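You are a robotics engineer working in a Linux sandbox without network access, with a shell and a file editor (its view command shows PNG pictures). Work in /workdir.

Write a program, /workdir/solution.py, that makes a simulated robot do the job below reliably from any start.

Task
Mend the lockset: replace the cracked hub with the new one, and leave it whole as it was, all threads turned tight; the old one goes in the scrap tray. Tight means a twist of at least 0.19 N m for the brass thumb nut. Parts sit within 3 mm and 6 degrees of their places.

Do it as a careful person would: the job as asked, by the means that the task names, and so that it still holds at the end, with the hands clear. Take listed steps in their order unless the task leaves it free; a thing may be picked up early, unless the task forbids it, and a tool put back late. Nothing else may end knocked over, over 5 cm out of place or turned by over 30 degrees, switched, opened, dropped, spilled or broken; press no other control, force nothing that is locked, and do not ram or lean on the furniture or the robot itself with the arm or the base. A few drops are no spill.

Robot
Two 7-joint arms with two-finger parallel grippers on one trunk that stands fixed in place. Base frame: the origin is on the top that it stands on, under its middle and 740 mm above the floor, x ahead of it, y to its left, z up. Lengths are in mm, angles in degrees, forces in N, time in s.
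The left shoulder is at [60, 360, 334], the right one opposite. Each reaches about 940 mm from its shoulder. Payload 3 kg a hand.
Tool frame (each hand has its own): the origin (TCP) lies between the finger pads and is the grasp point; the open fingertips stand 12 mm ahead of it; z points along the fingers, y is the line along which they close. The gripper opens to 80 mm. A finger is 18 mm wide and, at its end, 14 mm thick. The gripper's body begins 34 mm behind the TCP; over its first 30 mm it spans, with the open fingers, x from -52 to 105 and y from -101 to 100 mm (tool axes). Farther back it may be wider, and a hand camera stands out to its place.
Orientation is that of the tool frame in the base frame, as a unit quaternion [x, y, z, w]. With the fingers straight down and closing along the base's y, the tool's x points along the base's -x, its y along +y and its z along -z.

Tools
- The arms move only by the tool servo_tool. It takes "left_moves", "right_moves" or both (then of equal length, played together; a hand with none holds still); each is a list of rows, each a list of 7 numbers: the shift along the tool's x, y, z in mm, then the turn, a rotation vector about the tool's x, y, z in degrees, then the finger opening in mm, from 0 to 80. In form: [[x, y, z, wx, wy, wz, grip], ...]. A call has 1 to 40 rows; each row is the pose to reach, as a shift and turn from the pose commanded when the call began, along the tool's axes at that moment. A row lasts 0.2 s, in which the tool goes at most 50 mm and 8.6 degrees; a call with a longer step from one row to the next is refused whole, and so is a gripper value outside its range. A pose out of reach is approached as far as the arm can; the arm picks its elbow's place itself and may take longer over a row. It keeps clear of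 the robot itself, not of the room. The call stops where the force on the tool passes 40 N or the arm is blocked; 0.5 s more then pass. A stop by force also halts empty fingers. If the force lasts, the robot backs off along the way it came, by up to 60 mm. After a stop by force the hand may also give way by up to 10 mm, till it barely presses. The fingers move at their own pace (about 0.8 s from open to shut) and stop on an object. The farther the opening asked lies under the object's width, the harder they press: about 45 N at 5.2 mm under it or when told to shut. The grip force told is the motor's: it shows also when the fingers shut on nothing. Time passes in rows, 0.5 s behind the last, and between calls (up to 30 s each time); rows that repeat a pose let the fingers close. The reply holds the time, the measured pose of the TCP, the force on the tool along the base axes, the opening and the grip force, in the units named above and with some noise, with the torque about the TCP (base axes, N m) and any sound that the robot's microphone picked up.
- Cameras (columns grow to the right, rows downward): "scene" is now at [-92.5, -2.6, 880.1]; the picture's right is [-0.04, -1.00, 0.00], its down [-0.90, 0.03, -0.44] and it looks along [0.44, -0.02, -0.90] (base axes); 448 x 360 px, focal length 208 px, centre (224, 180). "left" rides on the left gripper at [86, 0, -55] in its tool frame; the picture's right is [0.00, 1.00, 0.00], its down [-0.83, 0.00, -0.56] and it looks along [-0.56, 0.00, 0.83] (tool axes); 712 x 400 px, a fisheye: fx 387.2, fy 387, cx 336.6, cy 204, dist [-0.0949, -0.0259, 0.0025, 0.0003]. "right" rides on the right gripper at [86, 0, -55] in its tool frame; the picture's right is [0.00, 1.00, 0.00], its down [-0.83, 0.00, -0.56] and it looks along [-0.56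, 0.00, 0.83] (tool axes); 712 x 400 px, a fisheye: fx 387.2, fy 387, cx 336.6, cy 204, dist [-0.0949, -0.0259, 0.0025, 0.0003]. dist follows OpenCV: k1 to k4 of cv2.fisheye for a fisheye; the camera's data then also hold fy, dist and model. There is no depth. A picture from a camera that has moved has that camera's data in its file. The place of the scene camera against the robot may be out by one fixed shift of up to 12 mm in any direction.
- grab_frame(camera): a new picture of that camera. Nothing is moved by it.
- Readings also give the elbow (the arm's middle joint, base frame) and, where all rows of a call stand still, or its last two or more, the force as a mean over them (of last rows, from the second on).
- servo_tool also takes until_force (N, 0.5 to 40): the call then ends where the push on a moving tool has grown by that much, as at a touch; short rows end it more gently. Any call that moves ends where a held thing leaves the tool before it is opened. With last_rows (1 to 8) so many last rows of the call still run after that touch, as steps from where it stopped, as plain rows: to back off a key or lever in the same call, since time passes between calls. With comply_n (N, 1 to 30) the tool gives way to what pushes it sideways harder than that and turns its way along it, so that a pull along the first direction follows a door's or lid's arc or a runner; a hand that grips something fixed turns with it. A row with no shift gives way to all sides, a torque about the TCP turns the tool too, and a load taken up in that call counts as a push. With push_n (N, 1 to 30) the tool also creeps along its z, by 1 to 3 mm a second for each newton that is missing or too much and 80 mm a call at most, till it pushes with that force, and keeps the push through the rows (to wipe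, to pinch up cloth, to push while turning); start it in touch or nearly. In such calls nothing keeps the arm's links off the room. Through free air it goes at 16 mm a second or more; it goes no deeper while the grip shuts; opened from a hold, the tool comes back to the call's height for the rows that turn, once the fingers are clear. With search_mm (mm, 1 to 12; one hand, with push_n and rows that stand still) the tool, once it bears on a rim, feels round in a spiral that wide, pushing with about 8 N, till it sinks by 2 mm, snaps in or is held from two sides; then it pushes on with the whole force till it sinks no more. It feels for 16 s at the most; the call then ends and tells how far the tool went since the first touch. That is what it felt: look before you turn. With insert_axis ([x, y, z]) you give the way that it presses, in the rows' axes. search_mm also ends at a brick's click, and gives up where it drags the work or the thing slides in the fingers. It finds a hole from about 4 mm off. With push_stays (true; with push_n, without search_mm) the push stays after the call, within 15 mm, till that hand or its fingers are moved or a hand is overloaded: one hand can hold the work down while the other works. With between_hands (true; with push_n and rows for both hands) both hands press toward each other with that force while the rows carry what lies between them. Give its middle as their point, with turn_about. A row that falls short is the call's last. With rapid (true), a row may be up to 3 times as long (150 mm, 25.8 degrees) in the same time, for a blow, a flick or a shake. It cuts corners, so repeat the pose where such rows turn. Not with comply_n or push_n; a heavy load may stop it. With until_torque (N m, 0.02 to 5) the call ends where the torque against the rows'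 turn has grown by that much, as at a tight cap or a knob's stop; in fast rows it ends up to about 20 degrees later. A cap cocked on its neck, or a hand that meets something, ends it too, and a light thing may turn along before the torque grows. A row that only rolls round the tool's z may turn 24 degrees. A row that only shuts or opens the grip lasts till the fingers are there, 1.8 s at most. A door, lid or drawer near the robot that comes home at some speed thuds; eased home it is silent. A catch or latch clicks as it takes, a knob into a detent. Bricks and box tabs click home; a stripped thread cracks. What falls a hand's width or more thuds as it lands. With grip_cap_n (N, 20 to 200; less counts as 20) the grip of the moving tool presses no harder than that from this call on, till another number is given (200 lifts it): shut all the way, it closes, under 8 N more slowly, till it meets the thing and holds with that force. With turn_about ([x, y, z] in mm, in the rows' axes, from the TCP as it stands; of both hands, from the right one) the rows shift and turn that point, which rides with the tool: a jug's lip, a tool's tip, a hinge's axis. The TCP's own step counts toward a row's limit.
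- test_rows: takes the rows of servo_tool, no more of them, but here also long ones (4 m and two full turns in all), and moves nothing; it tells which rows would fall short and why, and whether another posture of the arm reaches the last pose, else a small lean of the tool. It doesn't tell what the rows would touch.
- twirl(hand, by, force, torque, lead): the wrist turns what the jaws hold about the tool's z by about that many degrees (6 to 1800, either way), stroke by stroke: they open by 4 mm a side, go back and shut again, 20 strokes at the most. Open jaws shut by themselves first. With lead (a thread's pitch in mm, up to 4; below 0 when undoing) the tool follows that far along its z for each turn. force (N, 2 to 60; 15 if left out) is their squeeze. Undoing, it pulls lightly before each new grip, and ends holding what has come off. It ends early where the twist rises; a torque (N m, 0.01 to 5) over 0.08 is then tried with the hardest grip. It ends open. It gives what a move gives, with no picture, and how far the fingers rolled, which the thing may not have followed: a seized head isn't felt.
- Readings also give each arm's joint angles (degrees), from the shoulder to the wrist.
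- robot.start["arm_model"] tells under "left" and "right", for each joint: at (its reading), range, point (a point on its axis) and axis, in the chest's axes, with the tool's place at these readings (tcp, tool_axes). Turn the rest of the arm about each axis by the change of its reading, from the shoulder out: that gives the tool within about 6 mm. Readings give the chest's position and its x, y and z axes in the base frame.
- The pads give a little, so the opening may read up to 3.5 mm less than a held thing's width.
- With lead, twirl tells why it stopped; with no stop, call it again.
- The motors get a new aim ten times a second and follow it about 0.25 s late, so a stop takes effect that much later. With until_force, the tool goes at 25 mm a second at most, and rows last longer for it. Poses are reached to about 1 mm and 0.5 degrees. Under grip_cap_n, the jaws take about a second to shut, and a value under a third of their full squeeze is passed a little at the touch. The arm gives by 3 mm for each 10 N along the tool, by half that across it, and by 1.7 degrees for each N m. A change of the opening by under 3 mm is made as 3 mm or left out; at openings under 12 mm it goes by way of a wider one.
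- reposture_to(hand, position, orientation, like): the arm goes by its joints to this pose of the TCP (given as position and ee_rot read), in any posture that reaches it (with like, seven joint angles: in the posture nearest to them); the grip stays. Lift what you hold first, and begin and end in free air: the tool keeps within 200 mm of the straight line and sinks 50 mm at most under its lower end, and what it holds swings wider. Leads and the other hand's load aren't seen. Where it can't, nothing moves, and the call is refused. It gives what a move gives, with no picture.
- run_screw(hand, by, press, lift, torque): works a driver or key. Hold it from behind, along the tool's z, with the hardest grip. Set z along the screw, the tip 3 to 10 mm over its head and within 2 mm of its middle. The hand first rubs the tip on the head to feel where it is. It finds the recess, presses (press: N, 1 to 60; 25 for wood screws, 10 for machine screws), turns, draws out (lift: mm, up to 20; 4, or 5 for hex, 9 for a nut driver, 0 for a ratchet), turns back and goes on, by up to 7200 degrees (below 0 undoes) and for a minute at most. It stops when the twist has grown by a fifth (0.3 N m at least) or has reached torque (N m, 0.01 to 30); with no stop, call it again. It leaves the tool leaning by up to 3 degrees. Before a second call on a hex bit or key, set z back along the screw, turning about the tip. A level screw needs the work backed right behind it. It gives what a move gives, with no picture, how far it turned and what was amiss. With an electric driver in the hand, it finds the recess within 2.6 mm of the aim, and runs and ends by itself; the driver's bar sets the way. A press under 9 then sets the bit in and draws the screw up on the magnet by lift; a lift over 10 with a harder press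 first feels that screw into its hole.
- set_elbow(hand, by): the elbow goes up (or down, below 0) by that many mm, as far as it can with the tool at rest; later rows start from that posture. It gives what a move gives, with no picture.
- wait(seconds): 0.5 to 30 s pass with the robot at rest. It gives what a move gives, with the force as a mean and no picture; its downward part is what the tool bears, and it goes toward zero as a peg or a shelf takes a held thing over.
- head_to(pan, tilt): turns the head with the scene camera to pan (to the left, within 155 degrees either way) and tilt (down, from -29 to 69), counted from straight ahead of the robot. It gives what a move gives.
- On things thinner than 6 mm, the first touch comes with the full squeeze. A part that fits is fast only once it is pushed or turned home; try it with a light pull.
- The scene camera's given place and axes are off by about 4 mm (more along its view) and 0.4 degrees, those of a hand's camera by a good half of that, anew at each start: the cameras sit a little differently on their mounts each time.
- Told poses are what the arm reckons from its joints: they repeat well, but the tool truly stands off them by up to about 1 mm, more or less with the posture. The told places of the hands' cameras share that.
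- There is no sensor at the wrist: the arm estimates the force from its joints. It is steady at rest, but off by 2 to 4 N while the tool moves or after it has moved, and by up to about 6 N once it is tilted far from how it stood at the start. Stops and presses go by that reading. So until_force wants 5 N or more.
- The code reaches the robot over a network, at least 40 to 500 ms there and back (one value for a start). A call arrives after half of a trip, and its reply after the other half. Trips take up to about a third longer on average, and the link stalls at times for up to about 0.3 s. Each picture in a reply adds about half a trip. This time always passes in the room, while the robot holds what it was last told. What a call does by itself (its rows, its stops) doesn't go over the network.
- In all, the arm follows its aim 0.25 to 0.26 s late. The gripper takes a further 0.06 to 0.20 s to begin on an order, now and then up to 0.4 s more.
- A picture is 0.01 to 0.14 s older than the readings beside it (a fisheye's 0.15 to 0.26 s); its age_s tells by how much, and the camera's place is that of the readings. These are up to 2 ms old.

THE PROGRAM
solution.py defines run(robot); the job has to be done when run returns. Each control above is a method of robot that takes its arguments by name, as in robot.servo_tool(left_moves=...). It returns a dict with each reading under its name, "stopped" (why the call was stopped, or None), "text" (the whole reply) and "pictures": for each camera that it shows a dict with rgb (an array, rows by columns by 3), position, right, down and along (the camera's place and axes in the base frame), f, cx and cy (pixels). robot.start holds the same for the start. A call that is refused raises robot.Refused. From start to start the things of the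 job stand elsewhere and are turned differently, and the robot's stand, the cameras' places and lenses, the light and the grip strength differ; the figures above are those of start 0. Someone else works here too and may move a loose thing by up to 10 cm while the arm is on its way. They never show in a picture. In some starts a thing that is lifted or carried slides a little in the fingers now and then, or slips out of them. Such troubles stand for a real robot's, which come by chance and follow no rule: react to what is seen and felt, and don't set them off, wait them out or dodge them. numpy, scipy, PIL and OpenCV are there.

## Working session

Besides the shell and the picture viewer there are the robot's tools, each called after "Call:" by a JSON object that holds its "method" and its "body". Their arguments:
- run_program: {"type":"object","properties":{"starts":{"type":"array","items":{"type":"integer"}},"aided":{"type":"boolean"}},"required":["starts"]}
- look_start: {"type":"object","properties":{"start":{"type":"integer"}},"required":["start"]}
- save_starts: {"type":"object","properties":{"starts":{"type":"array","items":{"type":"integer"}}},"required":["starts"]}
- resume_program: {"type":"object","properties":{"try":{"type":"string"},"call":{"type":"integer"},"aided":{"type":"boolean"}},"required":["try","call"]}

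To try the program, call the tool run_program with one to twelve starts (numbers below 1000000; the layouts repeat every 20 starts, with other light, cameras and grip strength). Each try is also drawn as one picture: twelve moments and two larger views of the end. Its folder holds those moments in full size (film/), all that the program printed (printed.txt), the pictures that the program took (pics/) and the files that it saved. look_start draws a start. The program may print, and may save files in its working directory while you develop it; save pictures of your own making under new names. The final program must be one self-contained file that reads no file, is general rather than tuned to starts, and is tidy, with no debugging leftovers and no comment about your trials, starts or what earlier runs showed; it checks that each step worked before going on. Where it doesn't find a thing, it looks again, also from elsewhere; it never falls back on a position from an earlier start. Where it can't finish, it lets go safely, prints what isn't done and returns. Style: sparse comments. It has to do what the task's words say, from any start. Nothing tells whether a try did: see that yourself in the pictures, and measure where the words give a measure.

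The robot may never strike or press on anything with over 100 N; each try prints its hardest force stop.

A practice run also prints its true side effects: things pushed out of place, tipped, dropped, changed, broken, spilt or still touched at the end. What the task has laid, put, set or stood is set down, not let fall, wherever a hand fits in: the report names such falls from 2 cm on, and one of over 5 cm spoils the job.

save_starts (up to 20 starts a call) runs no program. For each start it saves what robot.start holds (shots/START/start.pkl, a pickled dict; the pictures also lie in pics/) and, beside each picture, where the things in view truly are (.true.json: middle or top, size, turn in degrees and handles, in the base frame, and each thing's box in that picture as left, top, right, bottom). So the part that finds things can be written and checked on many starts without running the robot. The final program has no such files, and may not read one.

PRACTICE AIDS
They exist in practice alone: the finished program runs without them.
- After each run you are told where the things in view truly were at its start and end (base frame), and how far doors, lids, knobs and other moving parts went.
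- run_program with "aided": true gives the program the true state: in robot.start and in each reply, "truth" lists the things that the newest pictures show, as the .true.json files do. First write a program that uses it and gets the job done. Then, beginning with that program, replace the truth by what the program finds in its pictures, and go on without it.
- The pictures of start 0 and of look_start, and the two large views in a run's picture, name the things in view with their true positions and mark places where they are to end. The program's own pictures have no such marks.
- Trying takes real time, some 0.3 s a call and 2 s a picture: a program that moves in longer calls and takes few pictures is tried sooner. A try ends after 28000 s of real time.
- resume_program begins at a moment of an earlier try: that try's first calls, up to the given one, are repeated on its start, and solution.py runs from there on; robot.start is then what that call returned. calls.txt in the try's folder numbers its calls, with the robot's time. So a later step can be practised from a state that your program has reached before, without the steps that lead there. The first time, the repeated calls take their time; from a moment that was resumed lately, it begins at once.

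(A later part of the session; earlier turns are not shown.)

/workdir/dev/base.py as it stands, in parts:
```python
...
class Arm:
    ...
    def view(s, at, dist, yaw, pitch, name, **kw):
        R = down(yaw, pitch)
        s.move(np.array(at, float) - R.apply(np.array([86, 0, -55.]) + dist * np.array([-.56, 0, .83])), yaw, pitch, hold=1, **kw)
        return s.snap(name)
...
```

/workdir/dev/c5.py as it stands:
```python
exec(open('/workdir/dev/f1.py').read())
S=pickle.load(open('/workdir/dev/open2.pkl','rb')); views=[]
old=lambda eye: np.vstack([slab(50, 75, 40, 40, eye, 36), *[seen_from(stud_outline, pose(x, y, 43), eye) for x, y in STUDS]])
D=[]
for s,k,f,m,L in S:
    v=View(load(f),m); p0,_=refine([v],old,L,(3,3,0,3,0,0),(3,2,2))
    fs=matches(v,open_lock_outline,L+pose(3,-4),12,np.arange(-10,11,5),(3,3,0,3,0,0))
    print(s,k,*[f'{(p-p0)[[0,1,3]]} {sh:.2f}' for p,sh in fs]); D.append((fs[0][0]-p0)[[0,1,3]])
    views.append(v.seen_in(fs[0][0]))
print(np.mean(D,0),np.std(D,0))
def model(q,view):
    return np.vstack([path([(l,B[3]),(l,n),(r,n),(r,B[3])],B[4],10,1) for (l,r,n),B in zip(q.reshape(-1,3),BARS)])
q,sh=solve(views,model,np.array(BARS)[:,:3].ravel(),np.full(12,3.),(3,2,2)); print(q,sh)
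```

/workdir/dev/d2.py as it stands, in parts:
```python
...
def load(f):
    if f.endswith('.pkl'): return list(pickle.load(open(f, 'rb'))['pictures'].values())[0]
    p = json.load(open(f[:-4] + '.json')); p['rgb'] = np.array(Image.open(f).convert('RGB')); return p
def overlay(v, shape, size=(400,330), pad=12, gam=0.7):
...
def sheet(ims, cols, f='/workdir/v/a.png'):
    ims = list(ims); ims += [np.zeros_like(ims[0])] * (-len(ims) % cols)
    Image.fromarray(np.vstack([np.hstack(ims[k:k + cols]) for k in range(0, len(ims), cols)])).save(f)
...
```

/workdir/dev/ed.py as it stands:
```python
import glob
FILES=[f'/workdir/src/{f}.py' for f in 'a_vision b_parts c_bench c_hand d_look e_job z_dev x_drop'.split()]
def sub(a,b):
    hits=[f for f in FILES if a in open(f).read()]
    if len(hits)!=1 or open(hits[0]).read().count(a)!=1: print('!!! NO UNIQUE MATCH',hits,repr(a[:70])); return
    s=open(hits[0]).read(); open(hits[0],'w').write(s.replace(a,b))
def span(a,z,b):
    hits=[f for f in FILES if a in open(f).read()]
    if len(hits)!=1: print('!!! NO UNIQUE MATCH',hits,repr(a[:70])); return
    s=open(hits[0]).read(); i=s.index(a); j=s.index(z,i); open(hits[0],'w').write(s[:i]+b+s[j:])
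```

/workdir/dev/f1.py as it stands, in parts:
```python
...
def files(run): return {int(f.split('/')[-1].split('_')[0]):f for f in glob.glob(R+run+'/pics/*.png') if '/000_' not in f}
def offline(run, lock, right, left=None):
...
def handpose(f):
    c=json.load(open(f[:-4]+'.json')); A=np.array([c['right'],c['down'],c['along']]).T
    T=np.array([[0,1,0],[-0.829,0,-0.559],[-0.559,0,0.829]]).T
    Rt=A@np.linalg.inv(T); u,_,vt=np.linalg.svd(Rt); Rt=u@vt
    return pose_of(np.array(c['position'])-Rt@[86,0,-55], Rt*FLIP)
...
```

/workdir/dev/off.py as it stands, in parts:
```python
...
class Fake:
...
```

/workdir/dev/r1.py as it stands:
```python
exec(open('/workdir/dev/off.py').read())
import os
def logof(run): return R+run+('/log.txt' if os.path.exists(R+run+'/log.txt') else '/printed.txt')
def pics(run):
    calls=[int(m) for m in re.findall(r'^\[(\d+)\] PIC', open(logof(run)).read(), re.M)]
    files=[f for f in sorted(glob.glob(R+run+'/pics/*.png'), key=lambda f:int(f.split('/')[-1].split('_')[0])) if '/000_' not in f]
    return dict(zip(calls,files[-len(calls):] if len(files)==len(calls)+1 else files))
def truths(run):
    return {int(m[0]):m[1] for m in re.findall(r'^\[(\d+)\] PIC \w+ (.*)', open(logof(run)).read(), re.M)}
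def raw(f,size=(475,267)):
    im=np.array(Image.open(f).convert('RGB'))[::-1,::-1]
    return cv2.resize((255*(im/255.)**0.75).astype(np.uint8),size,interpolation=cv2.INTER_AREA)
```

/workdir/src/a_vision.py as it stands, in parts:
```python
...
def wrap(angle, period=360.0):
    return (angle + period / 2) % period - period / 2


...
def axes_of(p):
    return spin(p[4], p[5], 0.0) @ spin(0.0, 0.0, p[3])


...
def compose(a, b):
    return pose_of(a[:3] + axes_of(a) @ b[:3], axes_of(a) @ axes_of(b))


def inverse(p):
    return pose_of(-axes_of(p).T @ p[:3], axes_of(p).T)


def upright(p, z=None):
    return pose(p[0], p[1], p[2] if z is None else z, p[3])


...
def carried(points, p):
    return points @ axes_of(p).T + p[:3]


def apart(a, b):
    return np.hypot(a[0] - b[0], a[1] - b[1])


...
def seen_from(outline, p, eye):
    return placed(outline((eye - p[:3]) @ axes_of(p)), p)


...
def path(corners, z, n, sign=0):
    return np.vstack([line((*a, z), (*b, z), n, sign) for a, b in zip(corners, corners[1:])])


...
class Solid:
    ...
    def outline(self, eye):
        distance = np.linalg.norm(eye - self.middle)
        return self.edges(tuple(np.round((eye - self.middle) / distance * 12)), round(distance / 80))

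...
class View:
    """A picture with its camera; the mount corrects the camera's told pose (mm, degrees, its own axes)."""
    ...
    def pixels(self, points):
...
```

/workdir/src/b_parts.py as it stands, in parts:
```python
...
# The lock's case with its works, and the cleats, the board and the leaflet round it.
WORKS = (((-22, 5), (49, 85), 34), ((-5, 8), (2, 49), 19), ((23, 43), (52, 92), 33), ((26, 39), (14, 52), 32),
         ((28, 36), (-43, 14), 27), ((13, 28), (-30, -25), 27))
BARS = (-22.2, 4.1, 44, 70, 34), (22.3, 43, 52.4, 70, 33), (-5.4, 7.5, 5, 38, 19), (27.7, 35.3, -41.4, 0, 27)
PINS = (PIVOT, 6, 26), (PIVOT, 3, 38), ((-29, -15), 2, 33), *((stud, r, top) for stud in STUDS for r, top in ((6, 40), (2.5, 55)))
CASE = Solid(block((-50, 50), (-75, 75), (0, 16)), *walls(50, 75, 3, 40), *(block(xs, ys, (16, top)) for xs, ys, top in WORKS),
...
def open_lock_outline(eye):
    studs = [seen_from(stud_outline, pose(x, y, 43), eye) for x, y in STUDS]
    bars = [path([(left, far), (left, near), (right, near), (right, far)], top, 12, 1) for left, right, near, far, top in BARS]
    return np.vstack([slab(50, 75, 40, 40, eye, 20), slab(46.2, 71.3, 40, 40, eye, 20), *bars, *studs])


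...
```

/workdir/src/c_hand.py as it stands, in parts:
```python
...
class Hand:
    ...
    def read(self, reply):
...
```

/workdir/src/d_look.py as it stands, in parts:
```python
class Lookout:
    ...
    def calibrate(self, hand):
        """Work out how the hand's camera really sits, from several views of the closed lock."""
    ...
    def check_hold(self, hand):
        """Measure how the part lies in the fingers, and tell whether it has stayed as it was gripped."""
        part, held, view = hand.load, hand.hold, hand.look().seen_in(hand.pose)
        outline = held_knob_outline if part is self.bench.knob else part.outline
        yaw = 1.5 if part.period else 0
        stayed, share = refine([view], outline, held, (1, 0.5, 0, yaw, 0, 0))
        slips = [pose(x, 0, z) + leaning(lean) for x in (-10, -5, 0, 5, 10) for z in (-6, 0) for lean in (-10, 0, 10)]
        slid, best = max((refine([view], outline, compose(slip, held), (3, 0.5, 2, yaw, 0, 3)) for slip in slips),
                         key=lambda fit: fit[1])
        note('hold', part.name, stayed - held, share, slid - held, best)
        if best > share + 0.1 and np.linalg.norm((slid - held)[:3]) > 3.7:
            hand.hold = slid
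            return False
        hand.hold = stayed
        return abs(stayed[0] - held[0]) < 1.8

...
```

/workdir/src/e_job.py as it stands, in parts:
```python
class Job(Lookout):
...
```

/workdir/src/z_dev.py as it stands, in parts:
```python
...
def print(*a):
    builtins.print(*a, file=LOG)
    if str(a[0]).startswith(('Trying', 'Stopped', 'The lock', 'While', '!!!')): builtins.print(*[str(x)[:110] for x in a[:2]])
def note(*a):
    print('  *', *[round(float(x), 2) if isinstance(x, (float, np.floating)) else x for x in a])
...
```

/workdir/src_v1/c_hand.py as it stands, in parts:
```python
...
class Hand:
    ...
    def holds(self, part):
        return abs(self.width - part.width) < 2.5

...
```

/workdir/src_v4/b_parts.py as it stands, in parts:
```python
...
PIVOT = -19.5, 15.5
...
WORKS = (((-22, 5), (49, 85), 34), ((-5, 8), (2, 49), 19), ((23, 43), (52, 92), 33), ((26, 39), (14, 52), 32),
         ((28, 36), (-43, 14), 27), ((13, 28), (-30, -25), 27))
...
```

```bash
cd /workdir; cat > dev/e1.py <<'E'
exec(open('/workdir/dev/ed.py').read())
span("WORKS = (((-22, 5)","PINS = (PIVOT",'''WORKS = (((-22.2, 4.1), (44, 85), 34), ((22.3, 43), (52.4, 92), 33), ((-5.8, 7.7), (5.4, 44), 19),
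         ((27.7, 35.3), (-41.4, 14), 27), ((26, 39), (14, 52), 32), ((13, 28), (-30, -25), 27))
''')
sub("""    bars = [path([(left, far), (left, near), (right, near), (right, far)], top, 12, 1) for left, right, near, far, top in BARS]
""","""    bars = [path([(left, min(far, 70)), (left, near), (right, near), (right, min(far, 70))], top, 12, 1)
            for (left, right), (near, far), top in WORKS[:4]]
""")
E
python dev/e1.py; python dev/c5.py 2>&1 | awk '{print $0}' | head -38 | cut -c1-70 | awk 'NR%4==0'
cat > dev/h2.py <<'E'
exec(open('/workdir/dev/f1.py').read())
import io, contextlib
H=[]
for s in range(22,32):
    if s==28: continue
    run=f'025_start{s}'; F=files(run)
    with contextlib.redirect_stdout(io.StringIO()):
        rs=sorted(k for k in F if 'right' in F[k])[:5]; ls=sorted(k for k in F if 'left' in F[k])[1:6]
        job=offline(run,handpose(F[rs[0]])[:2],rs); Lr=job.bench.lock.pose
        job.queue=list(ls); job.calibrate(job.left); Ll=job.bench.lock.pose
    H.append((s,F,job.right.mount,job.left.mount,Lr,Ll))
pickle.dump(H,open('/workdir/dev/cal025.pkl','wb'))
E
python dev/h2.py; cat runs/025_start2[2-7]/printed.txt runs/025_start3[01]/printed.txt| cut -c1-150; head -30 runs/025_start22/calls.txt
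```

```text
22 321 [-0.    0.04  0.05] 0.81 [ 3.74 -4.22 -0.15] 0.32 [10.56 -4.44 
23 286 [ 0.03  0.01 -0.04] 0.84 [ 0.05 -4.41 -0.07] 0.54 [-4.34  0.6  
24 207 [-0.36 -0.15  0.28] 0.81 [ -0.29 -15.63   0.33] 0.42 [ 3.49 -3.
25 231 [ 0.03 -0.13  0.04] 0.80 [ 2.   -0.75  2.02] 0.40 [ 3.78 -4.27 
26 258 [ 0.01 -0.17  0.04] 0.81 [ 0.05 -4.37  0.06] 0.55 [7.34 0.36 6.
27 277 [ 0.12 -0.06  0.08] 0.82 [ 0.08 -5.11 -0.03] 0.55 [  0.07 -17.0
30 210 [ 0.07 -0.05  0.16] 0.81 [ 0.06 -0.04  0.15] 0.81 [-9.53 -0.08 
31 211 [ 0.02 -0.21  0.09] 0.83 [  0.21 -17.84   0.15] 0.38 [ 1.66 -4.
31 278 [0.04 0.01 0.08] 0.80 [  0.22 -17.46   0.15] 0.41 [ 3.92 -3.78 
Trying again: the lever is not where it was.
Trying again: the lever slipped out of the fingers.
Trying again: the lever has slid in the fingers.
Trying again: the knob slipped out of the fingers.
The lock is mended.
Trying again: the lever does not sit as it should.
Trying again: the lever has slid in the fingers.
Trying again: the cover does not sit as it should.
The lock is mended.
The lock is mended.
Trying again: the knob has slid in the fingers.
The lock is mended.
The lock is mended.
Trying again: the lever has slid in the fingers.
The lock is mended.
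Trying again: the lever has slid in the fingers.
The lock is mended.
Trying again: the lever has slid in the fingers.
Trying again: the fingers did not get at the rose.
The lock is mended.
1 3.1 s servo_tool
2 3.2 s grab_frame
3 5.8 s servo_tool
4 5.9 s grab_frame
5 8.4 s servo_tool
6 8.4 s grab_frame
7 10.4 s servo_tool
8 10.5 s grab_frame
9 12.6 s servo_tool
10 12.7 s grab_frame
11 15.7 s servo_tool
12 15.8 s grab_frame
13 21.3 s servo_tool
14 21.4 s grab_frame
15 25.7 s servo_tool
16 25.8 s grab_frame
17 28.7 s servo_tool
18 28.8 s grab_frame
19 29.9 s servo_tool
20 30.7 s servo_tool
21 31.5 s servo_tool
22 32.9 s servo_tool
23 34.7 s servo_tool
24 36.7 s servo_tool
25 38.2 s servo_tool
26 42.0 s servo_tool
27 42.1 s grab_frame
28 43.5 s servo_tool
29 47.2 s servo_tool
30 48.2 s servo_tool
```

```bash
cd /workdir; cat > dev/h3.py <<'E'
exec(open('/workdir/dev/f1.py').read())
H=pickle.load(open('/workdir/dev/cal025.pkl','rb')); out=[]
for s,F,mr,ml,Lr,Ll in H:
    job=Job(Fake()); b=job.bench; job.right.mount,job.left.mount=mr,ml
    for k in sorted(F):
        if 'scene' in F[k]: continue
        h=handpose(F[k]); hand=job.right if 'right' in F[k] else job.left; L=Lr if hand is job.right else Ll
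        for c in b.parts:
            if c is b.old_hub or (c is b.knob)!=(hand is job.left): continue
            at=compose(L,compose(upright(c.seat,75),c.over))
            z=max(at[2],hand.height)
            if apart(h,at)<4 and -1.5<h[2]-z<14 and k>60 and (c is b.knob or abs(wrap(h[3]-at[3],c.symmetry if c.period else 360))<8):
                out.append((s,k,F[k],hand.side,hand.mount,b.parts.index(c),h)); print(s,k,c.name,h[:4]-at[:4])
pickle.dump(out,open('/workdir/dev/holds.pkl','wb'))
E
python dev/h3.py | awk '{printf "%s | ", $0; if (NR%2==0) print ""}'
```

```text
22 220 new hub [-2.66  0.6   1.05 -5.13] | 22 315 lever [-2.68 -0.42  0.46  0.43] | 
22 333 lever [-2.33  1.53  0.4  -0.26] | 22 356 cover [ -1.65   0.32   1.91 359.83] | 
22 377 nut [-1.8   1.16  1.64 -0.28] | 22 432 nut [-1.03  1.42  1.37 -0.05] | 
22 485 rose [-2.44  1.35  2.36  0.24] | 22 531 knob [ 1.55  0.24  1.73 -0.33] | 
23 220 new hub [ 1.11  0.44  1.91 -4.6 ] | 23 298 lever [ 1.03 -0.17  1.65  0.08] | 
23 318 lever [ 0.84 -1.09  1.42 -0.07] | 23 407 cover [  -0.22   -1.17    0.9  -359.63] | 
23 430 nut [0.51 0.66 1.27 0.53] | 23 482 nut [ 1.18 -0.91 -0.17  0.35] | 
23 536 rose [1.24 0.66 0.84 0.85] | 23 560 knob [ 1.34 -0.06  1.43 -0.31] | 
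24 219 new hub [-2.51  2.33  1.   -5.26] | 24 243 lever [-1.56  3.13  0.3  -0.16] | 
24 266 cover [-2.52  2.39  1.37  0.12] | 24 287 nut [-1.98  2.82  1.49  0.35] | 
24 343 nut [ 0.25  1.92  0.69 -0.  ] | 24 393 rose [-0.31  2.41  1.92 -0.01] | 
24 416 knob [2.84 0.93 0.54 0.44] | 25 219 new hub [-1.    2.4   1.02 -5.16] | 
25 243 lever [-1.19  0.92  1.97 -0.07] | 25 266 cover [ -2.71   0.97   2.08 359.83] | 
25 289 nut [-1.3   0.84  1.19 -0.26] | 25 345 nut [-1.46  2.89  0.48 -0.33] | 
25 400 rose [-1.5   2.09  0.24  0.23] | 25 425 knob [ 0.58 -0.87  0.53 -0.48] | 
25 446 knob [ 0.69 -0.77 -1.3   0.06] | 26 224 new hub [-0.45 -0.36  0.63 -4.61] | 
26 249 lever [-0.89  0.48  0.3   0.13] | 26 270 cover [  -0.19   -1.89    1.76 -359.86] | 
26 293 nut [ 1.69 -0.98  1.75  0.46] | 26 346 nut [-0.78 -1.45  1.7   0.34] | 
26 402 rose [ 0.31 -0.58  1.52  0.22] | 26 427 knob [ 2.69  0.63  0.22 -0.41] | 
27 221 new hub [ 2.42  1.31  0.83 -5.63] | 27 245 lever [ 1.67  0.95  2.69 -0.12] | 
27 265 lever [ 0.87 -0.03  1.79 -0.19] | 27 288 cover [ 1.21  0.59  0.97 -0.18] | 
27 309 nut [ 1.68  2.14  1.96 -0.03] | 27 363 nut [ 2.15  1.89  1.5  -0.38] | 
27 416 rose [2.23 1.13 1.91 0.06] | 27 441 knob [ 0.8  -0.4  -1.06  0.18] | 
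29 227 new hub [ 1.78  0.04  2.37 -5.1 ] | 29 251 lever [ 1.41 -1.45  1.1   0.07] | 
29 367 lever [-2.12  3.22  5.04  0.18] | 30 222 new hub [ 1.61 -1.08  0.66 -5.47] | 
30 246 lever [ 0.94  0.19  0.88 -0.34] | 30 264 lever [ 0.87 -0.73  1.92 -0.53] | 
30 286 cover [ 0.52  0.    1.38 -0.02] | 30 307 nut [-0.22 -0.78  1.77 -0.64] | 
30 360 nut [ 0.78 -0.39  1.33 -0.33] | 30 415 rose [ 0.8  -0.57  1.2  -0.23] | 
30 438 knob [ 0.09 -1.07 -0.54 -0.71] | 31 222 new hub [ 0.03  0.68  2.68 -4.84] | 
31 245 lever [-0.46  0.5   1.3   0.03] | 31 267 lever [-0.56  0.58  1.02  0.09] | 
31 290 cover [-0.78  0.91  1.71  0.41] | 31 312 nut [-0.15  2.6   1.84  0.64] | 
31 367 nut [-0.65 -1.42  0.52  0.68] | 31 439 rose [0.53 0.85 1.29 0.59] | 
31 464 knob [1.79 1.46 0.52 0.6 ] | 
```

```bash
cd /workdir; cat > dev/h4.py <<'E'
exec(open('/workdir/dev/f1.py').read())
H=pickle.load(open('/workdir/dev/holds.pkl','rb')); job=Job(Fake()); b=job.bench; ims=[]
for s,k,f,side,m,i,h in sorted(H,key=lambda x:x[5]):
    c=b.parts[i]; hand=getattr(job,side)
    if c.name not in sys.argv[1:]: continue
    v=View(load(f),m); hand.look=lambda:v; hand.pose=h; hand.load=c; hand.hold=held=inverse(c.over)
    print(s,k,end=''); ok=job.check_hold(hand)
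    if not ok: print('      ALARM')
    ims.append(overlay(v,seen_from(held_knob_outline if c is b.knob else c.outline,hand.hold,v.eye),(230,330)))
sheet(ims,7)
E
python dev/h4.py lever knob
```

```text
22 315  * hold lever [-0.18  0.5   0.    0.35  0.    0.  ] 0.41 [ 0.17  0.45 -2.07  0.12  0.    1.22] 0.88
22 333  * hold lever [-0.46  0.05  0.   -0.09  0.    0.  ] 0.46 [ 4.95  0.44 -4.68 -0.24  0.   -0.97] 0.84
      ALARM
23 298  * hold lever [ 0.27 -0.23  0.   -0.35  0.    0.  ] 0.42 [ 3.29  0.23 -4.17 -0.38  0.    0.03] 0.89
      ALARM
23 318  * hold lever [-0.88 -0.22  0.   -0.56  0.    0.  ] 0.51 [ 3.78  0.17 -4.07 -0.77  0.   -0.83] 0.84
      ALARM
24 243  * hold lever [-1.21 -0.13  0.   -0.09  0.    0.  ] 0.45 [ 2.44  0.25 -4.21 -0.01  0.    1.95] 0.87
      ALARM
25 243  * hold lever [-1.29  0.28  0.    0.02  0.    0.  ] 0.47 [ 0.43  0.51 -2.6  -0.11  0.    0.13] 0.77
26 249  * hold lever [ 0.51  0.06  0.   -0.2   0.    0.  ] 0.37 [-1.22  0.08 -1.71 -0.29  0.    3.12] 0.74
27 245  * hold lever [-0.82 -0.12  0.   -0.11  0.    0.  ] 0.64 [-3.96 -0.29 -1.53 -0.3   0.    2.41] 0.83
      ALARM
27 265  * hold lever [ 0.07 -0.11  0.   -0.07  0.    0.  ] 0.64 [-1.14 -0.17 -2.58 -0.15  0.    3.16] 0.85
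29 251  * hold lever [-0.39 -0.32  0.   -0.03  0.    0.  ] 0.44 [ 3.74 -0.18 -3.69 -0.7   0.    0.47] 0.86
      ALARM
29 367  * hold lever [-0.03  0.07  0.    0.83  0.    0.  ] 0.07 [-13.42  -0.15  -9.05   0.48   0.    12.02] 0.26
      ALARM
30 246  * hold lever [-0.35 -0.18  0.   -0.52  0.    0.  ] 0.43 [ 2.22  0.05 -3.15 -0.8   0.    0.56] 0.85
      ALARM
30 264  * hold lever [-1.31  0.17  0.   -0.12  0.    0.  ] 0.44 [ 1.06  0.1  -3.   -0.57  0.    0.71] 0.88
31 245  * hold lever [-0.69 -0.07  0.    0.25  0.    0.  ] 0.48 [ 2.64  0.3  -3.56  0.17  0.    0.41] 0.9
      ALARM
31 267  * hold lever [-1.   -0.03  0.    0.17  0.    0.  ] 0.43 [ 2.2   0.31 -3.22  0.06  0.    0.17] 0.86
      ALARM
22 531  * hold knob [ 0.15 -0.49  0.    0.    0.    0.  ] 0.45 [-0.71 -0.43 -5.56  0.    0.    2.19] 0.75
      ALARM
23 560  * hold knob [ 0.51 -0.1   0.    0.    0.    0.  ] 0.67 [ 4.4  -0.28 -4.95  0.    0.    0.19] 0.68
24 416  * hold knob [-1.85 -0.11  0.    0.    0.    0.  ] 0.63 [-3.46 -0.08 -0.47  0.    0.    1.52] 0.74
      ALARM
25 425  * hold knob [-0.68 -0.02  0.    0.    0.    0.  ] 0.73 [-0.59  0.08 -1.05  0.    0.    0.69] 0.82
25 446  * hold knob [-0.78  0.04  0.    0.    0.    0.  ] 0.84 [-0.04  0.09 -0.81  0.    0.   -0.06] 0.86
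26 427  * hold knob [-0.08 -0.65  0.    0.    0.    0.  ] 0.6 [ 2.87 -0.69 -6.39  0.    0.    2.64] 0.67
27 441  * hold knob [0.63 0.35 0.   0.   0.   0.  ] 0.61 [ 2.99  0.73 -5.52  0.    0.    2.2 ] 0.74
      ALARM
30 438  * hold knob [0.75 0.16 0.   0.   0.   0.  ] 0.81 [ 0.94  0.15 -0.82  0.    0.    0.45] 0.86
31 464  * hold knob [-1.17  0.1   0.    0.    0.    0.  ] 0.8 [-0.93  0.09 -0.47  0.    0.    0.11] 0.81
```

View /workdir/v/a.png

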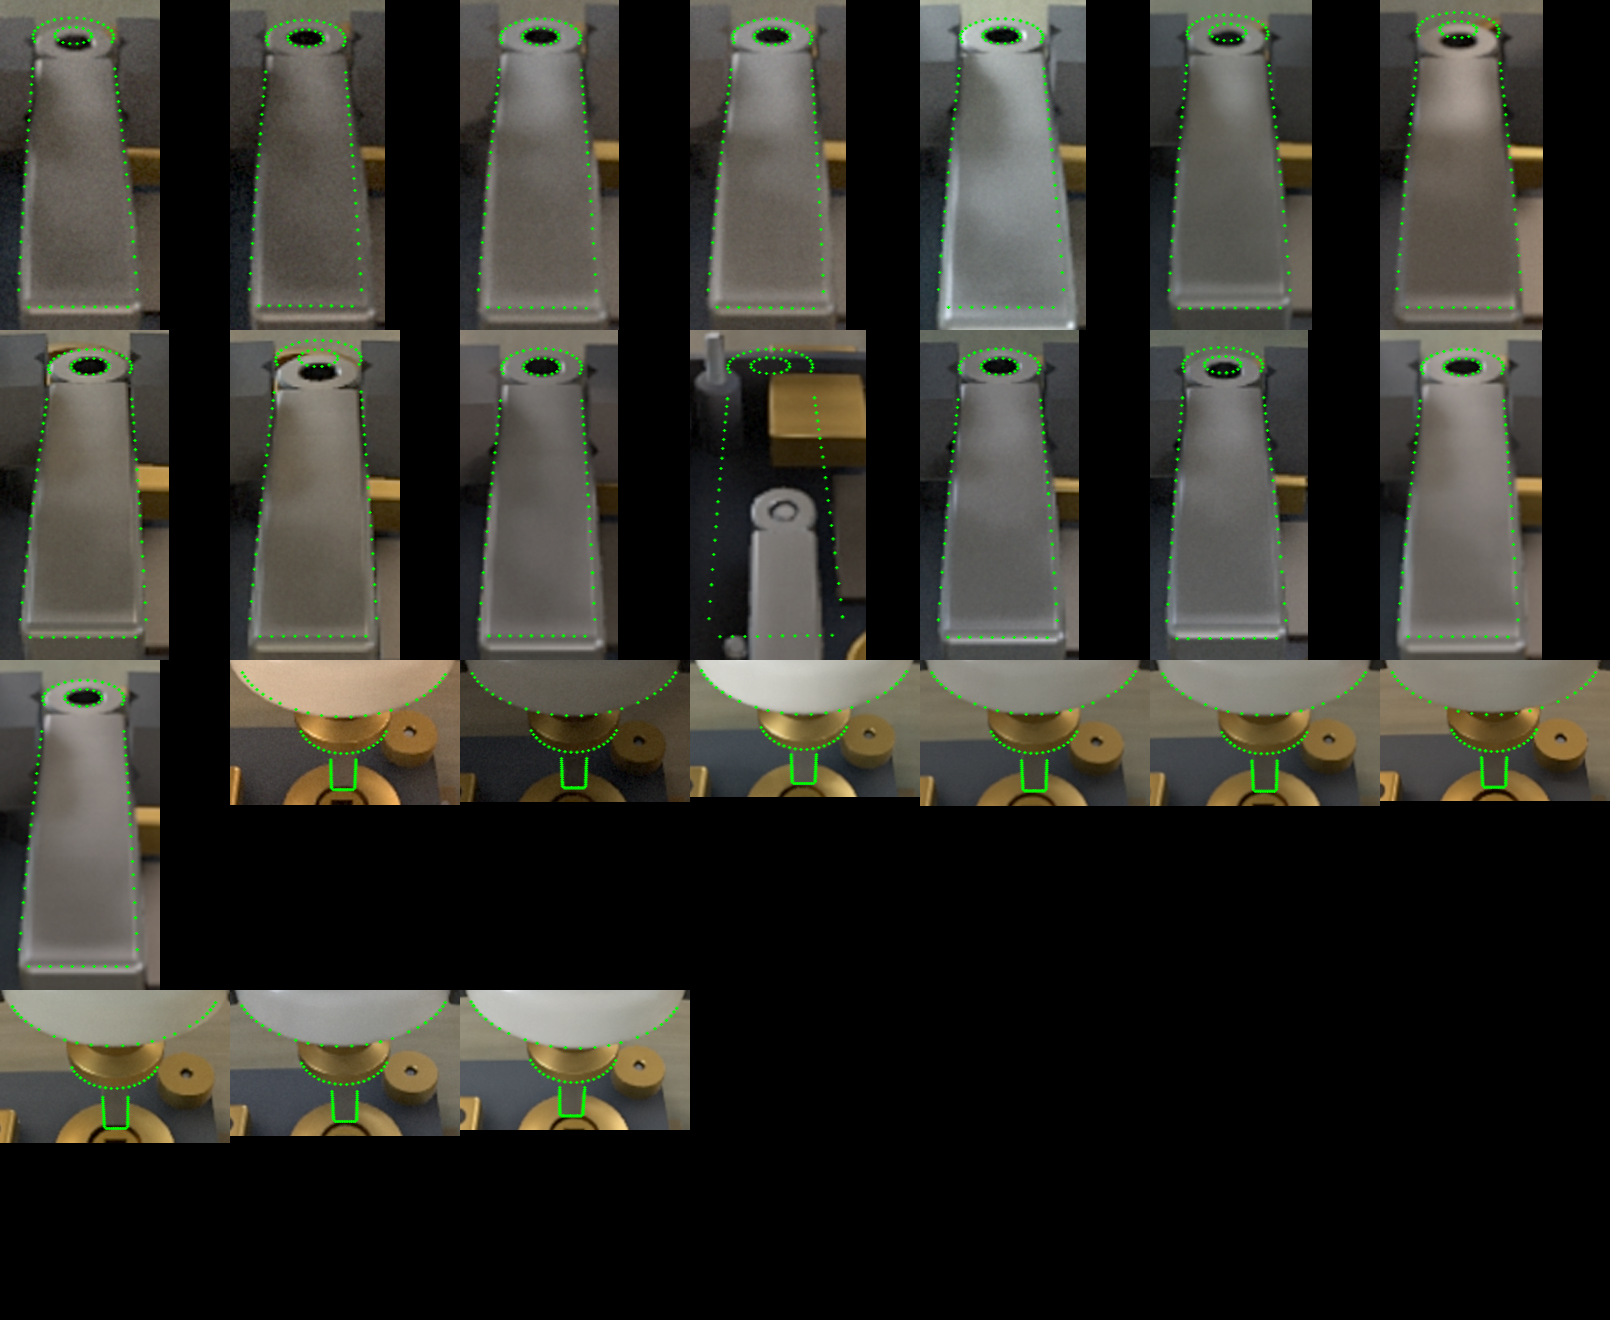

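```bash
cd /workdir; grep -H "\* hold" runs/0{15,16,17,18,19,20,21,22,23,24}*/log.txt | sed 's/runs\///; s/\/log.txt:  \* hold//' | sort -k2,2 -s | cut -c1-140
```

```text
020_start14 lever [-1.51  0.22  0.    0.18  0.    0.  ] 0.68 [-1.32  0.25 -1.    0.11  0.    2.7 ] 0.83
021_start18 lever [ 0.41  0.22  0.   -0.31  0.    0.  ] 0.55 [ 8.    0.27 -4.81  0.54  0.   -4.39] 0.76
021_start18 lever [ 0.59  0.16  0.   -0.73  0.    0.  ] 0.57 [ 8.    0.45 -4.62  0.27  0.   -4.56] 0.8
021_start18 lever [ 1.19  0.76  0.   -0.4   0.    0.  ] 0.55 [ 8.46  0.66 -4.3   0.4   0.   -4.77] 0.79
021_start18 lever [ 0.82  0.32  0.   -0.54  0.    0.  ] 0.52 [ 7.72  0.66 -4.36  0.59  0.   -4.14] 0.8
021_start18 lever [ 0.7   0.21  0.   -0.85  0.    0.  ] 0.53 [ 8.28  0.36 -4.73  0.11  0.   -4.53] 0.78
024_start18 lever [ 0.17  0.29  0.   -0.17  0.    0.  ] 0.64 [-2.13  0.53  0.67 -0.34  0.    1.98] 0.84grep: runs/015*/log.txt: No such file or directory
grep: runs/016*/log.txt: No such file or directory
grep: runs/017*/log.txt: No such file or directory
```

```bash
cd /workdir; grep -H "\* hold" runs/0{13,14,15,16,17,18,19}*/printed.txt | sed 's/runs\///; s/\/printed.txt:  \* hold//' | sort -k2,2 -s | cut -c1-140
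```

```text
017_start16 cover [-0.27 -0.37  0.   -0.16  0.    0.  ] 0.76 [-0.26 -0.35  0.06 -0.13  0.   -0.26] 0.76
017_start20 cover [ 0.43  0.23  0.   -0.2   0.    0.  ] 0.5 [-0.1   0.14  0.61  0.16  0.   -0.34] 0.77
017_start14 knob [ 0.67 -1.29  0.    0.    0.    0.  ] 0.69 [ 5.12 -1.06 -6.41  0.    0.    0.99] 0.69
017_start16 knob [0.8  0.38 0.   0.   0.   0.  ] 0.71 [ 4.21  0.47 -5.26  0.    0.    1.72] 0.77
017_start17 knob [-0.51  0.63  0.    0.    0.    0.  ] 0.73 [ 0.73  0.7  -1.91  0.    0.    0.29] 0.72
017_start18 knob [0.8  0.51 0.   0.   0.   0.  ] 0.55 [ 4.96  0.5  -5.97  0.    0.    0.69] 0.67
017_start18 knob [-0.24  0.25  0.    0.    0.    0.  ] 0.64 [-0.22  0.25 -0.12  0.    0.    0.19] 0.67
017_start20 knob [ 0.49 -1.1   0.    0.    0.    0.  ] 0.73 [ 1.51 -1.1  -1.27  0.    0.    0.09] 0.77
017_start21 knob [0.69 0.96 0.   0.   0.   0.  ] 0.66 [ 0.24  0.85 -1.91  0.    0.    2.56] 0.64
017_start16 lever [-0.33  0.6   0.   -0.18  0.    0.  ] 0.42 [-2.67  0.49  0.14  0.1   0.    2.36] 0.83
017_start20 lever [ 0.12 -0.42  0.   -0.74  0.    0.  ] 0.56 [-2.46 -0.33  0.88 -0.16  0.    2.17] 0.86
017_start14 new hub [ 0.85 -0.13  0.   -1.81  0.    0.  ] 0.73 [ 3.09  0.02 -1.91 -0.65  0.    1.1 ] 0.67
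017_start16 new hub [ 0.46  0.62  0.   -0.44  0.    0.  ] 0.8 [ 0.16  0.61  0.15 -0.77  0.    0.01] 0.79
017_start18 new hub [ 0.36  0.78  0.   -0.43  0.    0.  ] 0.88 [ 2.54  0.79 -1.02  1.21  0.   -0.65] 0.85
017_start20 new hub [ 0.77  0.19  0.   -0.16  0.    0.  ] 0.77 [ 2.18  0.17 -0.55  1.72  0.   -0.75] 0.75
017_start16 nut [0.37 0.52 0.   0.   0.   0.  ] 0.97 [ 1.66  0.52 -0.63  0.    0.   -1.59] 0.99
017_start16 nut [-0.09  0.3   0.    0.    0.    0.  ] 0.9 [ 1.28  0.3  -0.96  0.    0.   -0.61] 0.95
017_start16 rose [0.2  0.44 0.   0.   0.   0.  ] 0.85 [ 1.    0.42 -0.74  0.    0.   -0.11] 0.97
```

```bash
cd /workdir; cat > dev/e1.py <<'E'
exec(open('/workdir/dev/ed.py').read())
span("        note('hold', part.name","        hand.hold = stayed",'''        points = outline((view.eye - held[:3]) @ axes_of(held))[:, :3]
        shift = np.linalg.norm(view.pixels(carried(points, slid)) - view.pixels(carried(points, held)), axis=1).mean()
        note('hold', part.name, stayed - held, share, slid - held, best, shift)
        if best > share + 0.1 and shift > 10:
            hand.hold = slid
            return False
''')
E
python dev/e1.py; python dev/h4.py lever knob nut rose cover 'new hub' | cut -c1-150
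```

```text
22 356  * hold cover [-1.8  -0.09  0.    0.21  0.    0.  ] 0.42 [-0.89  0.43 -1.16 -0.18  0.    0.11] 0.61 4.63
23 407  * hold cover [-0.68  0.05  0.    0.12  0.    0.  ] 0.5 [-0.99  0.15 -0.23 -0.38  0.   -0.05] 0.66 2.86
24 266  * hold cover [-1.87 -0.39  0.    0.67  0.    0.  ] 0.28 [-0.7  -0.04 -1.47 -0.07  0.    0.29] 0.68 5.03
      ALARM
25 266  * hold cover [-2.66  0.32  0.    2.55  0.    0.  ] 0.23 [-1.24  0.21 -2.16  0.08  0.    0.18] 0.74 7.68
      ALARM
26 270  * hold cover [-2.75  0.02  0.    0.23  0.    0.  ] 0.29 [-0.99  0.08 -1.58 -0.24  0.    0.03] 0.72 5.96
      ALARM
27 288  * hold cover [-1.66 -0.14  0.    1.01  0.    0.  ] 0.41 [-0.1  -0.13 -1.22  0.17  0.    0.19] 0.76 3.09
30 286  * hold cover [-0.63 -0.18  0.    0.52  0.    0.  ] 0.28 [ 0.53  0.04 -1.32 -0.25  0.    0.14] 0.78 2.57
31 290  * hold cover [-2.7  -0.25  0.    0.86  0.    0.  ] 0.33 [-1.14 -0.05 -1.64  0.05  0.   -0.26] 0.75 6.19
      ALARM
22 315  * hold lever [-0.18  0.5   0.    0.35  0.    0.  ] 0.41 [ 0.17  0.45 -2.07  0.12  0.    1.22] 0.88 4.04
22 333  * hold lever [-0.46  0.05  0.   -0.09  0.    0.  ] 0.46 [ 4.95  0.44 -4.68 -0.24  0.   -0.97] 0.84 4.92
23 298  * hold lever [ 0.27 -0.23  0.   -0.35  0.    0.  ] 0.42 [ 3.29  0.23 -4.17 -0.38  0.    0.03] 0.89 5.35
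23 318  * hold lever [-0.88 -0.22  0.   -0.56  0.    0.  ] 0.51 [ 3.78  0.17 -4.07 -0.77  0.   -0.83] 0.84 5.46
24 243  * hold lever [-1.21 -0.13  0.   -0.09  0.    0.  ] 0.45 [ 2.44  0.25 -4.21 -0.01  0.    1.95] 0.87 5.71
25 243  * hold lever [-1.29  0.28  0.    0.02  0.    0.  ] 0.47 [ 0.43  0.51 -2.6  -0.11  0.    0.13] 0.77 6.93
26 249  * hold lever [ 0.51  0.06  0.   -0.2   0.    0.  ] 0.37 [-1.22  0.08 -1.71 -0.29  0.    3.12] 0.74 4.08
27 245  * hold lever [-0.82 -0.12  0.   -0.11  0.    0.  ] 0.64 [-3.96 -0.29 -1.53 -0.3   0.    2.41] 0.83 9.96
27 265  * hold lever [ 0.07 -0.11  0.   -0.07  0.    0.  ] 0.64 [-1.14 -0.17 -2.58 -0.15  0.    3.16] 0.85 4.97
29 251  * hold lever [-0.39 -0.32  0.   -0.03  0.    0.  ] 0.44 [ 3.74 -0.18 -3.69 -0.7   0.    0.47] 0.86 3.81
29 367  * hold lever [-0.03  0.07  0.    0.83  0.    0.  ] 0.07 [-13.42  -0.15  -9.05   0.48   0.    12.02] 0.26 41.57
      ALARM
30 246  * hold lever [-0.35 -0.18  0.   -0.52  0.    0.  ] 0.43 [ 2.22  0.05 -3.15 -0.8   0.    0.56] 0.85 4.55
30 264  * hold lever [-1.31  0.17  0.   -0.12  0.    0.  ] 0.44 [ 1.06  0.1  -3.   -0.57  0.    0.71] 0.88 5.61
31 245  * hold lever [-0.69 -0.07  0.    0.25  0.    0.  ] 0.48 [ 2.64  0.3  -3.56  0.17  0.    0.41] 0.9 4.08
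31 267  * hold lever [-1.   -0.03  0.    0.17  0.    0.  ] 0.43 [ 2.2   0.31 -3.22  0.06  0.    0.17] 0.86 4.14
22 485  * hold rose [-0.46 -0.69  0.    0.    0.    0.  ] 0.27 [ 0.08  0.17 -2.88  0.    0.   -0.03] 0.96 7.84
23 536  * hold rose [-1.5  -0.13  0.    0.    0.    0.  ] 0.36 [-0.16  0.07 -1.7   0.    0.    0.4 ] 0.91 5.14
24 393  * hold rose [-2.33 -0.47  0.    0.    0.    0.  ] 0.35 [-0.53 -0.18 -2.43  0.    0.    0.77] 0.99 8.13
      ALARM
25 400  * hold rose [-1.55 -0.11  0.    0.    0.    0.  ] 0.57 [-0.32  0.25 -1.25  0.    0.    0.4 ] 0.98 4.24
26 402  * hold rose [ 0.07 -0.33  0.    0.    0.    0.  ] 0.35 [ 1.88  0.05 -2.18  0.    0.    0.99] 0.99 2.71
27 416  * hold rose [-1.69 -0.3   0.    0.    0.    0.  ] 0.35 [ 0.58 -0.1  -2.93  0.    0.    0.54] 0.99 6.82
30 415  * hold rose [-1.64 -0.37  0.    0.    0.    0.  ] 0.34 [ 0.53 -0.05 -2.71  0.    0.    0.31] 0.97 6.5
31 439  * hold rose [-1.58 -0.43  0.    0.    0.    0.  ] 0.3 [ 0.44 -0.05 -2.25  0.    0.    0.22] 0.99 5.35
22 377  * hold nut [-1.59  0.27  0.    0.    0.    0.  ] 0.51 [ 0.99  0.21 -1.9   0.    0.   -0.99] 0.92 4.13
23 430  * hold nut [-0.71  0.16  0.    0.    0.    0.  ] 0.72 [ 2.18  0.06 -1.83  0.    0.   -1.27] 0.99 1.94
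24 287  * hold nut [-1.83  0.15  0.    0.    0.    0.  ] 0.63 [ 0.07 -0.06 -1.49  0.    0.   -0.14] 0.96 4.62
      ALARM
25 289  * hold nut [-2.87 -0.18  0.    0.    0.    0.  ] 0.49 [ 0.66  0.22 -2.52  0.    0.   -1.  ] 0.99 6.78
      ALARM
26 293  * hold nut [-1.08 -0.29  0.    0.    0.    0.  ] 0.52 [ 2.25  0.01 -2.37  0.    0.   -0.94] 0.99 3.22
27 309  * hold nut [-2.95 -0.13  0.    0.    0.    0.  ] 0.5 [ 0.04 -0.07 -2.52  0.    0.    0.04] 0.99 7.19
      ALARM
30 307  * hold nut [-1.93  0.3   0.    0.    0.    0.  ] 0.66 [ 0.77 -0.02 -1.75  0.    0.   -1.03] 0.97 4.19
      ALARM
31 312  * hold nut [-2.48  0.17  0.    0.    0.    0.  ] 0.55 [ 1.42 -0.08 -2.41  0.    0.   -1.5 ] 0.99 5.03
      ALARM
22 432  * hold nut [-0.67  0.13  0.    0.    0.    0.  ] 0.71 [ 1.97  0.07 -1.83  0.    0.   -2.31] 0.9 2.66
23 482  * hold nut [ 0.31 -0.    0.    0.    0.    0.  ] 0.88 [ 1.54  0.   -0.8   0.    0.   -0.67] 0.98 0.58
24 343  * hold nut [-1.5  0.   0.   0.   0.   0. ] 0.63 [ 0.94 -0.18 -1.7   0.    0.   -1.57] 0.97 4.28
25 345  * hold nut [-2.2  -0.01  0.    0.    0.    0.  ] 0.6 [-0.23  0.19 -1.43  0.    0.   -0.54] 0.95 5.13
      ALARM
26 346  * hold nut [-0.67 -0.32  0.    0.    0.    0.  ] 0.52 [ 2.97 -0.02 -2.5   0.    0.   -1.11] 0.97 2.37
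27 363  * hold nut [-1.78 -0.13  0.    0.    0.    0.  ] 0.53 [ 1.81 -0.04 -2.73  0.    0.   -0.42] 0.95 4.67
30 360  * hold nut [-1.73 -0.12  0.    0.    0.    0.  ] 0.56 [-0.18 -0.06 -1.58  0.    0.    0.82] 0.98 4.68
31 367  * hold nut [-0.75  0.01  0.    0.    0.    0.  ] 0.52 [ 2.28 -0.07 -2.17  0.    0.   -0.94] 0.96 2.47
22 220  * hold new hub [-0.74  0.19  0.    0.5   0.    0.  ] 0.7 [ 0.36  0.18 -1.07 -0.13  0.    1.18] 0.79 1.47
23 220  * hold new hub [-1.44  0.11  0.    0.02  0.    0.  ] 0.74 [ 1.35  0.04 -1.73 -0.06  0.    0.46] 0.74 2.0
24 219  * hold new hub [-2.26 -0.24  0.    1.06  0.    0.  ] 0.67 [-0.35 -0.1  -1.24  0.    0.    0.09] 0.89 4.23
      ALARM
25 219  * hold new hub [-2.46  0.14  0.    1.83  0.    0.  ] 0.61 [ 0.52  0.15 -1.41  2.74  0.   -1.04] 0.74 4.05
      ALARM
26 224  * hold new hub [-1.44  0.12  0.   -0.06  0.    0.  ] 0.6 [ 2.38 -0.11 -3.18 -0.28  0.    1.77] 0.73 3.24
27 221  * hold new hub [-3.85 -0.05  0.    1.17  0.    0.  ] 0.69 [-2.19 -0.06 -1.18  0.4   0.    0.21] 0.86 7.21
      ALARM
29 227  * hold new hub [-1.32 -0.26  0.   -1.47  0.    0.  ] 0.59 [ 3.86 -0.32 -4.17 -0.65  0.    1.04] 0.75 3.63
30 222  * hold new hub [-0.88 -0.16  0.    0.53  0.    0.  ] 0.69 [ 3.46 -0.1  -2.05 -0.4   0.   -1.55] 0.82 2.17
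31 222  * hold new hub [-2.2  -0.28  0.    0.33  0.    0.  ] 0.66 [ 2.79 -0.08 -3.    0.12  0.   -0.54] 0.77 3.57
      ALARM
22 531  * hold knob [ 0.15 -0.49  0.    0.    0.    0.  ] 0.45 [-0.71 -0.43 -5.56  0.    0.    2.19] 0.75 9.17
23 560  * hold knob [ 0.51 -0.1   0.    0.    0.    0.  ] 0.67 [ 4.4  -0.28 -4.95  0.    0.    0.19] 0.68 2.71
24 416  * hold knob [-1.85 -0.11  0.    0.    0.    0.  ] 0.63 [-3.46 -0.08 -0.47  0.    0.    1.52] 0.74 7.21
      ALARM
25 425  * hold knob [-0.68 -0.02  0.    0.    0.    0.  ] 0.73 [-0.59  0.08 -1.05  0.    0.    0.69] 0.82 2.47
25 446  * hold knob [-0.78  0.04  0.    0.    0.    0.  ] 0.84 [-0.04  0.09 -0.81  0.    0.   -0.06] 0.86 1.88
26 427  * hold knob [-0.08 -0.65  0.    0.    0.    0.  ] 0.6 [ 2.87 -0.69 -6.39  0.    0.    2.64] 0.67 3.67
27 441  * hold knob [0.63 0.35 0.   0.   0.   0.  ] 0.61 [ 2.99  0.73 -5.52  0.    0.    2.2 ] 0.74 3.11
30 438  * hold knob [0.75 0.16 0.   0.   0.   0.  ] 0.81 [ 0.94  0.15 -0.82  0.    0.    0.45] 0.86 1.48
31 464  * hold knob [-1.17  0.1   0.    0.    0.    0.  ] 0.8 [-0.93  0.09 -0.47  0.    0.    0.11] 0.81 3.24
```

```bash
cd /workdir; sed -i 's/shift > 10:/shift > 8:/' src/d_look.py; cat dev/s1.py dev/s2.py; ls runs/025_start22/pics | grep png | awk -F_ '$1>195 && $1<270' | tr '\n' ' '; echo; ls runs/025_start31/pics | grep png | awk -F_ '$1>405 && $1<445' | tr '\n' ' '
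cat > dev/s3.py <<'E'
exec(open('/workdir/dev/f1.py').read())
ims=[]
for a in sys.argv[1:]:
    run,lo,hi=a.split(':'); F=files(run)
    for k in sorted(F):
        if int(lo)<=k<=int(hi):
            im=np.ascontiguousarray(raw(F[k],(400,225))); h=handpose(F[k]) if 'scene' not in F[k] else np.zeros(4)
            cv2.putText(im,f'{k} {h[0]:.0f},{h[1]:.0f},{h[2]:.0f} {h[3]:.0f}',(4,16),0,0.5,(0,255,0),1); ims.append(im)
sheet(ims,4)
E
python dev/s3.py 025_start22:195:255 025_start31:405:445
```

```text
__name__='x'
exec(open('/workdir/dev/r1.py').read())
run=sys.argv[1]; lo,hi=int(sys.argv[2]),int(sys.argv[3]); step=int(sys.argv[4]) if len(sys.argv)>4 else 1
files=[f for f in sorted(glob.glob(R+run+'/pics/*.png'), key=lambda f:int(f.split('/')[-1].split('_')[0])) if lo<=int(f.split('/')[-1].split('_')[0])<=hi][::step]
ims=[]
for f in files[:20]:
    im=raw(f,(356,200)).copy(); cv2.putText(im,f.split('/')[-1][:-4],(5,15),0,0.5,(0,255,0),1); ims.append(im)
sheet(ims,4)
__name__='x'
exec(open('/workdir/dev/f1.py').read())
F=files(sys.argv[1]); ims=[]
for k in map(int,sys.argv[2:]):
    im=raw(F[k],(356,200)).copy(); cv2.putText(im,str(k),(5,15),0,0.5,(0,255,0),1); ims.append(im)
sheet(ims,4)
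204_right.png 206_right.png 208_right.png 210_right.png 220_right.png 230_right.png 233_right.png 235_right.png 237_right.png 239_right.png 241_right.png 243_right.png 248_right.png 252_right.png 268_right.png 
406_right.png 408_right.png 410_right.png 419_right.png 421_right.png 423_right.png 425_right.png 427_right.png 430_right.png 439_right.png 
```

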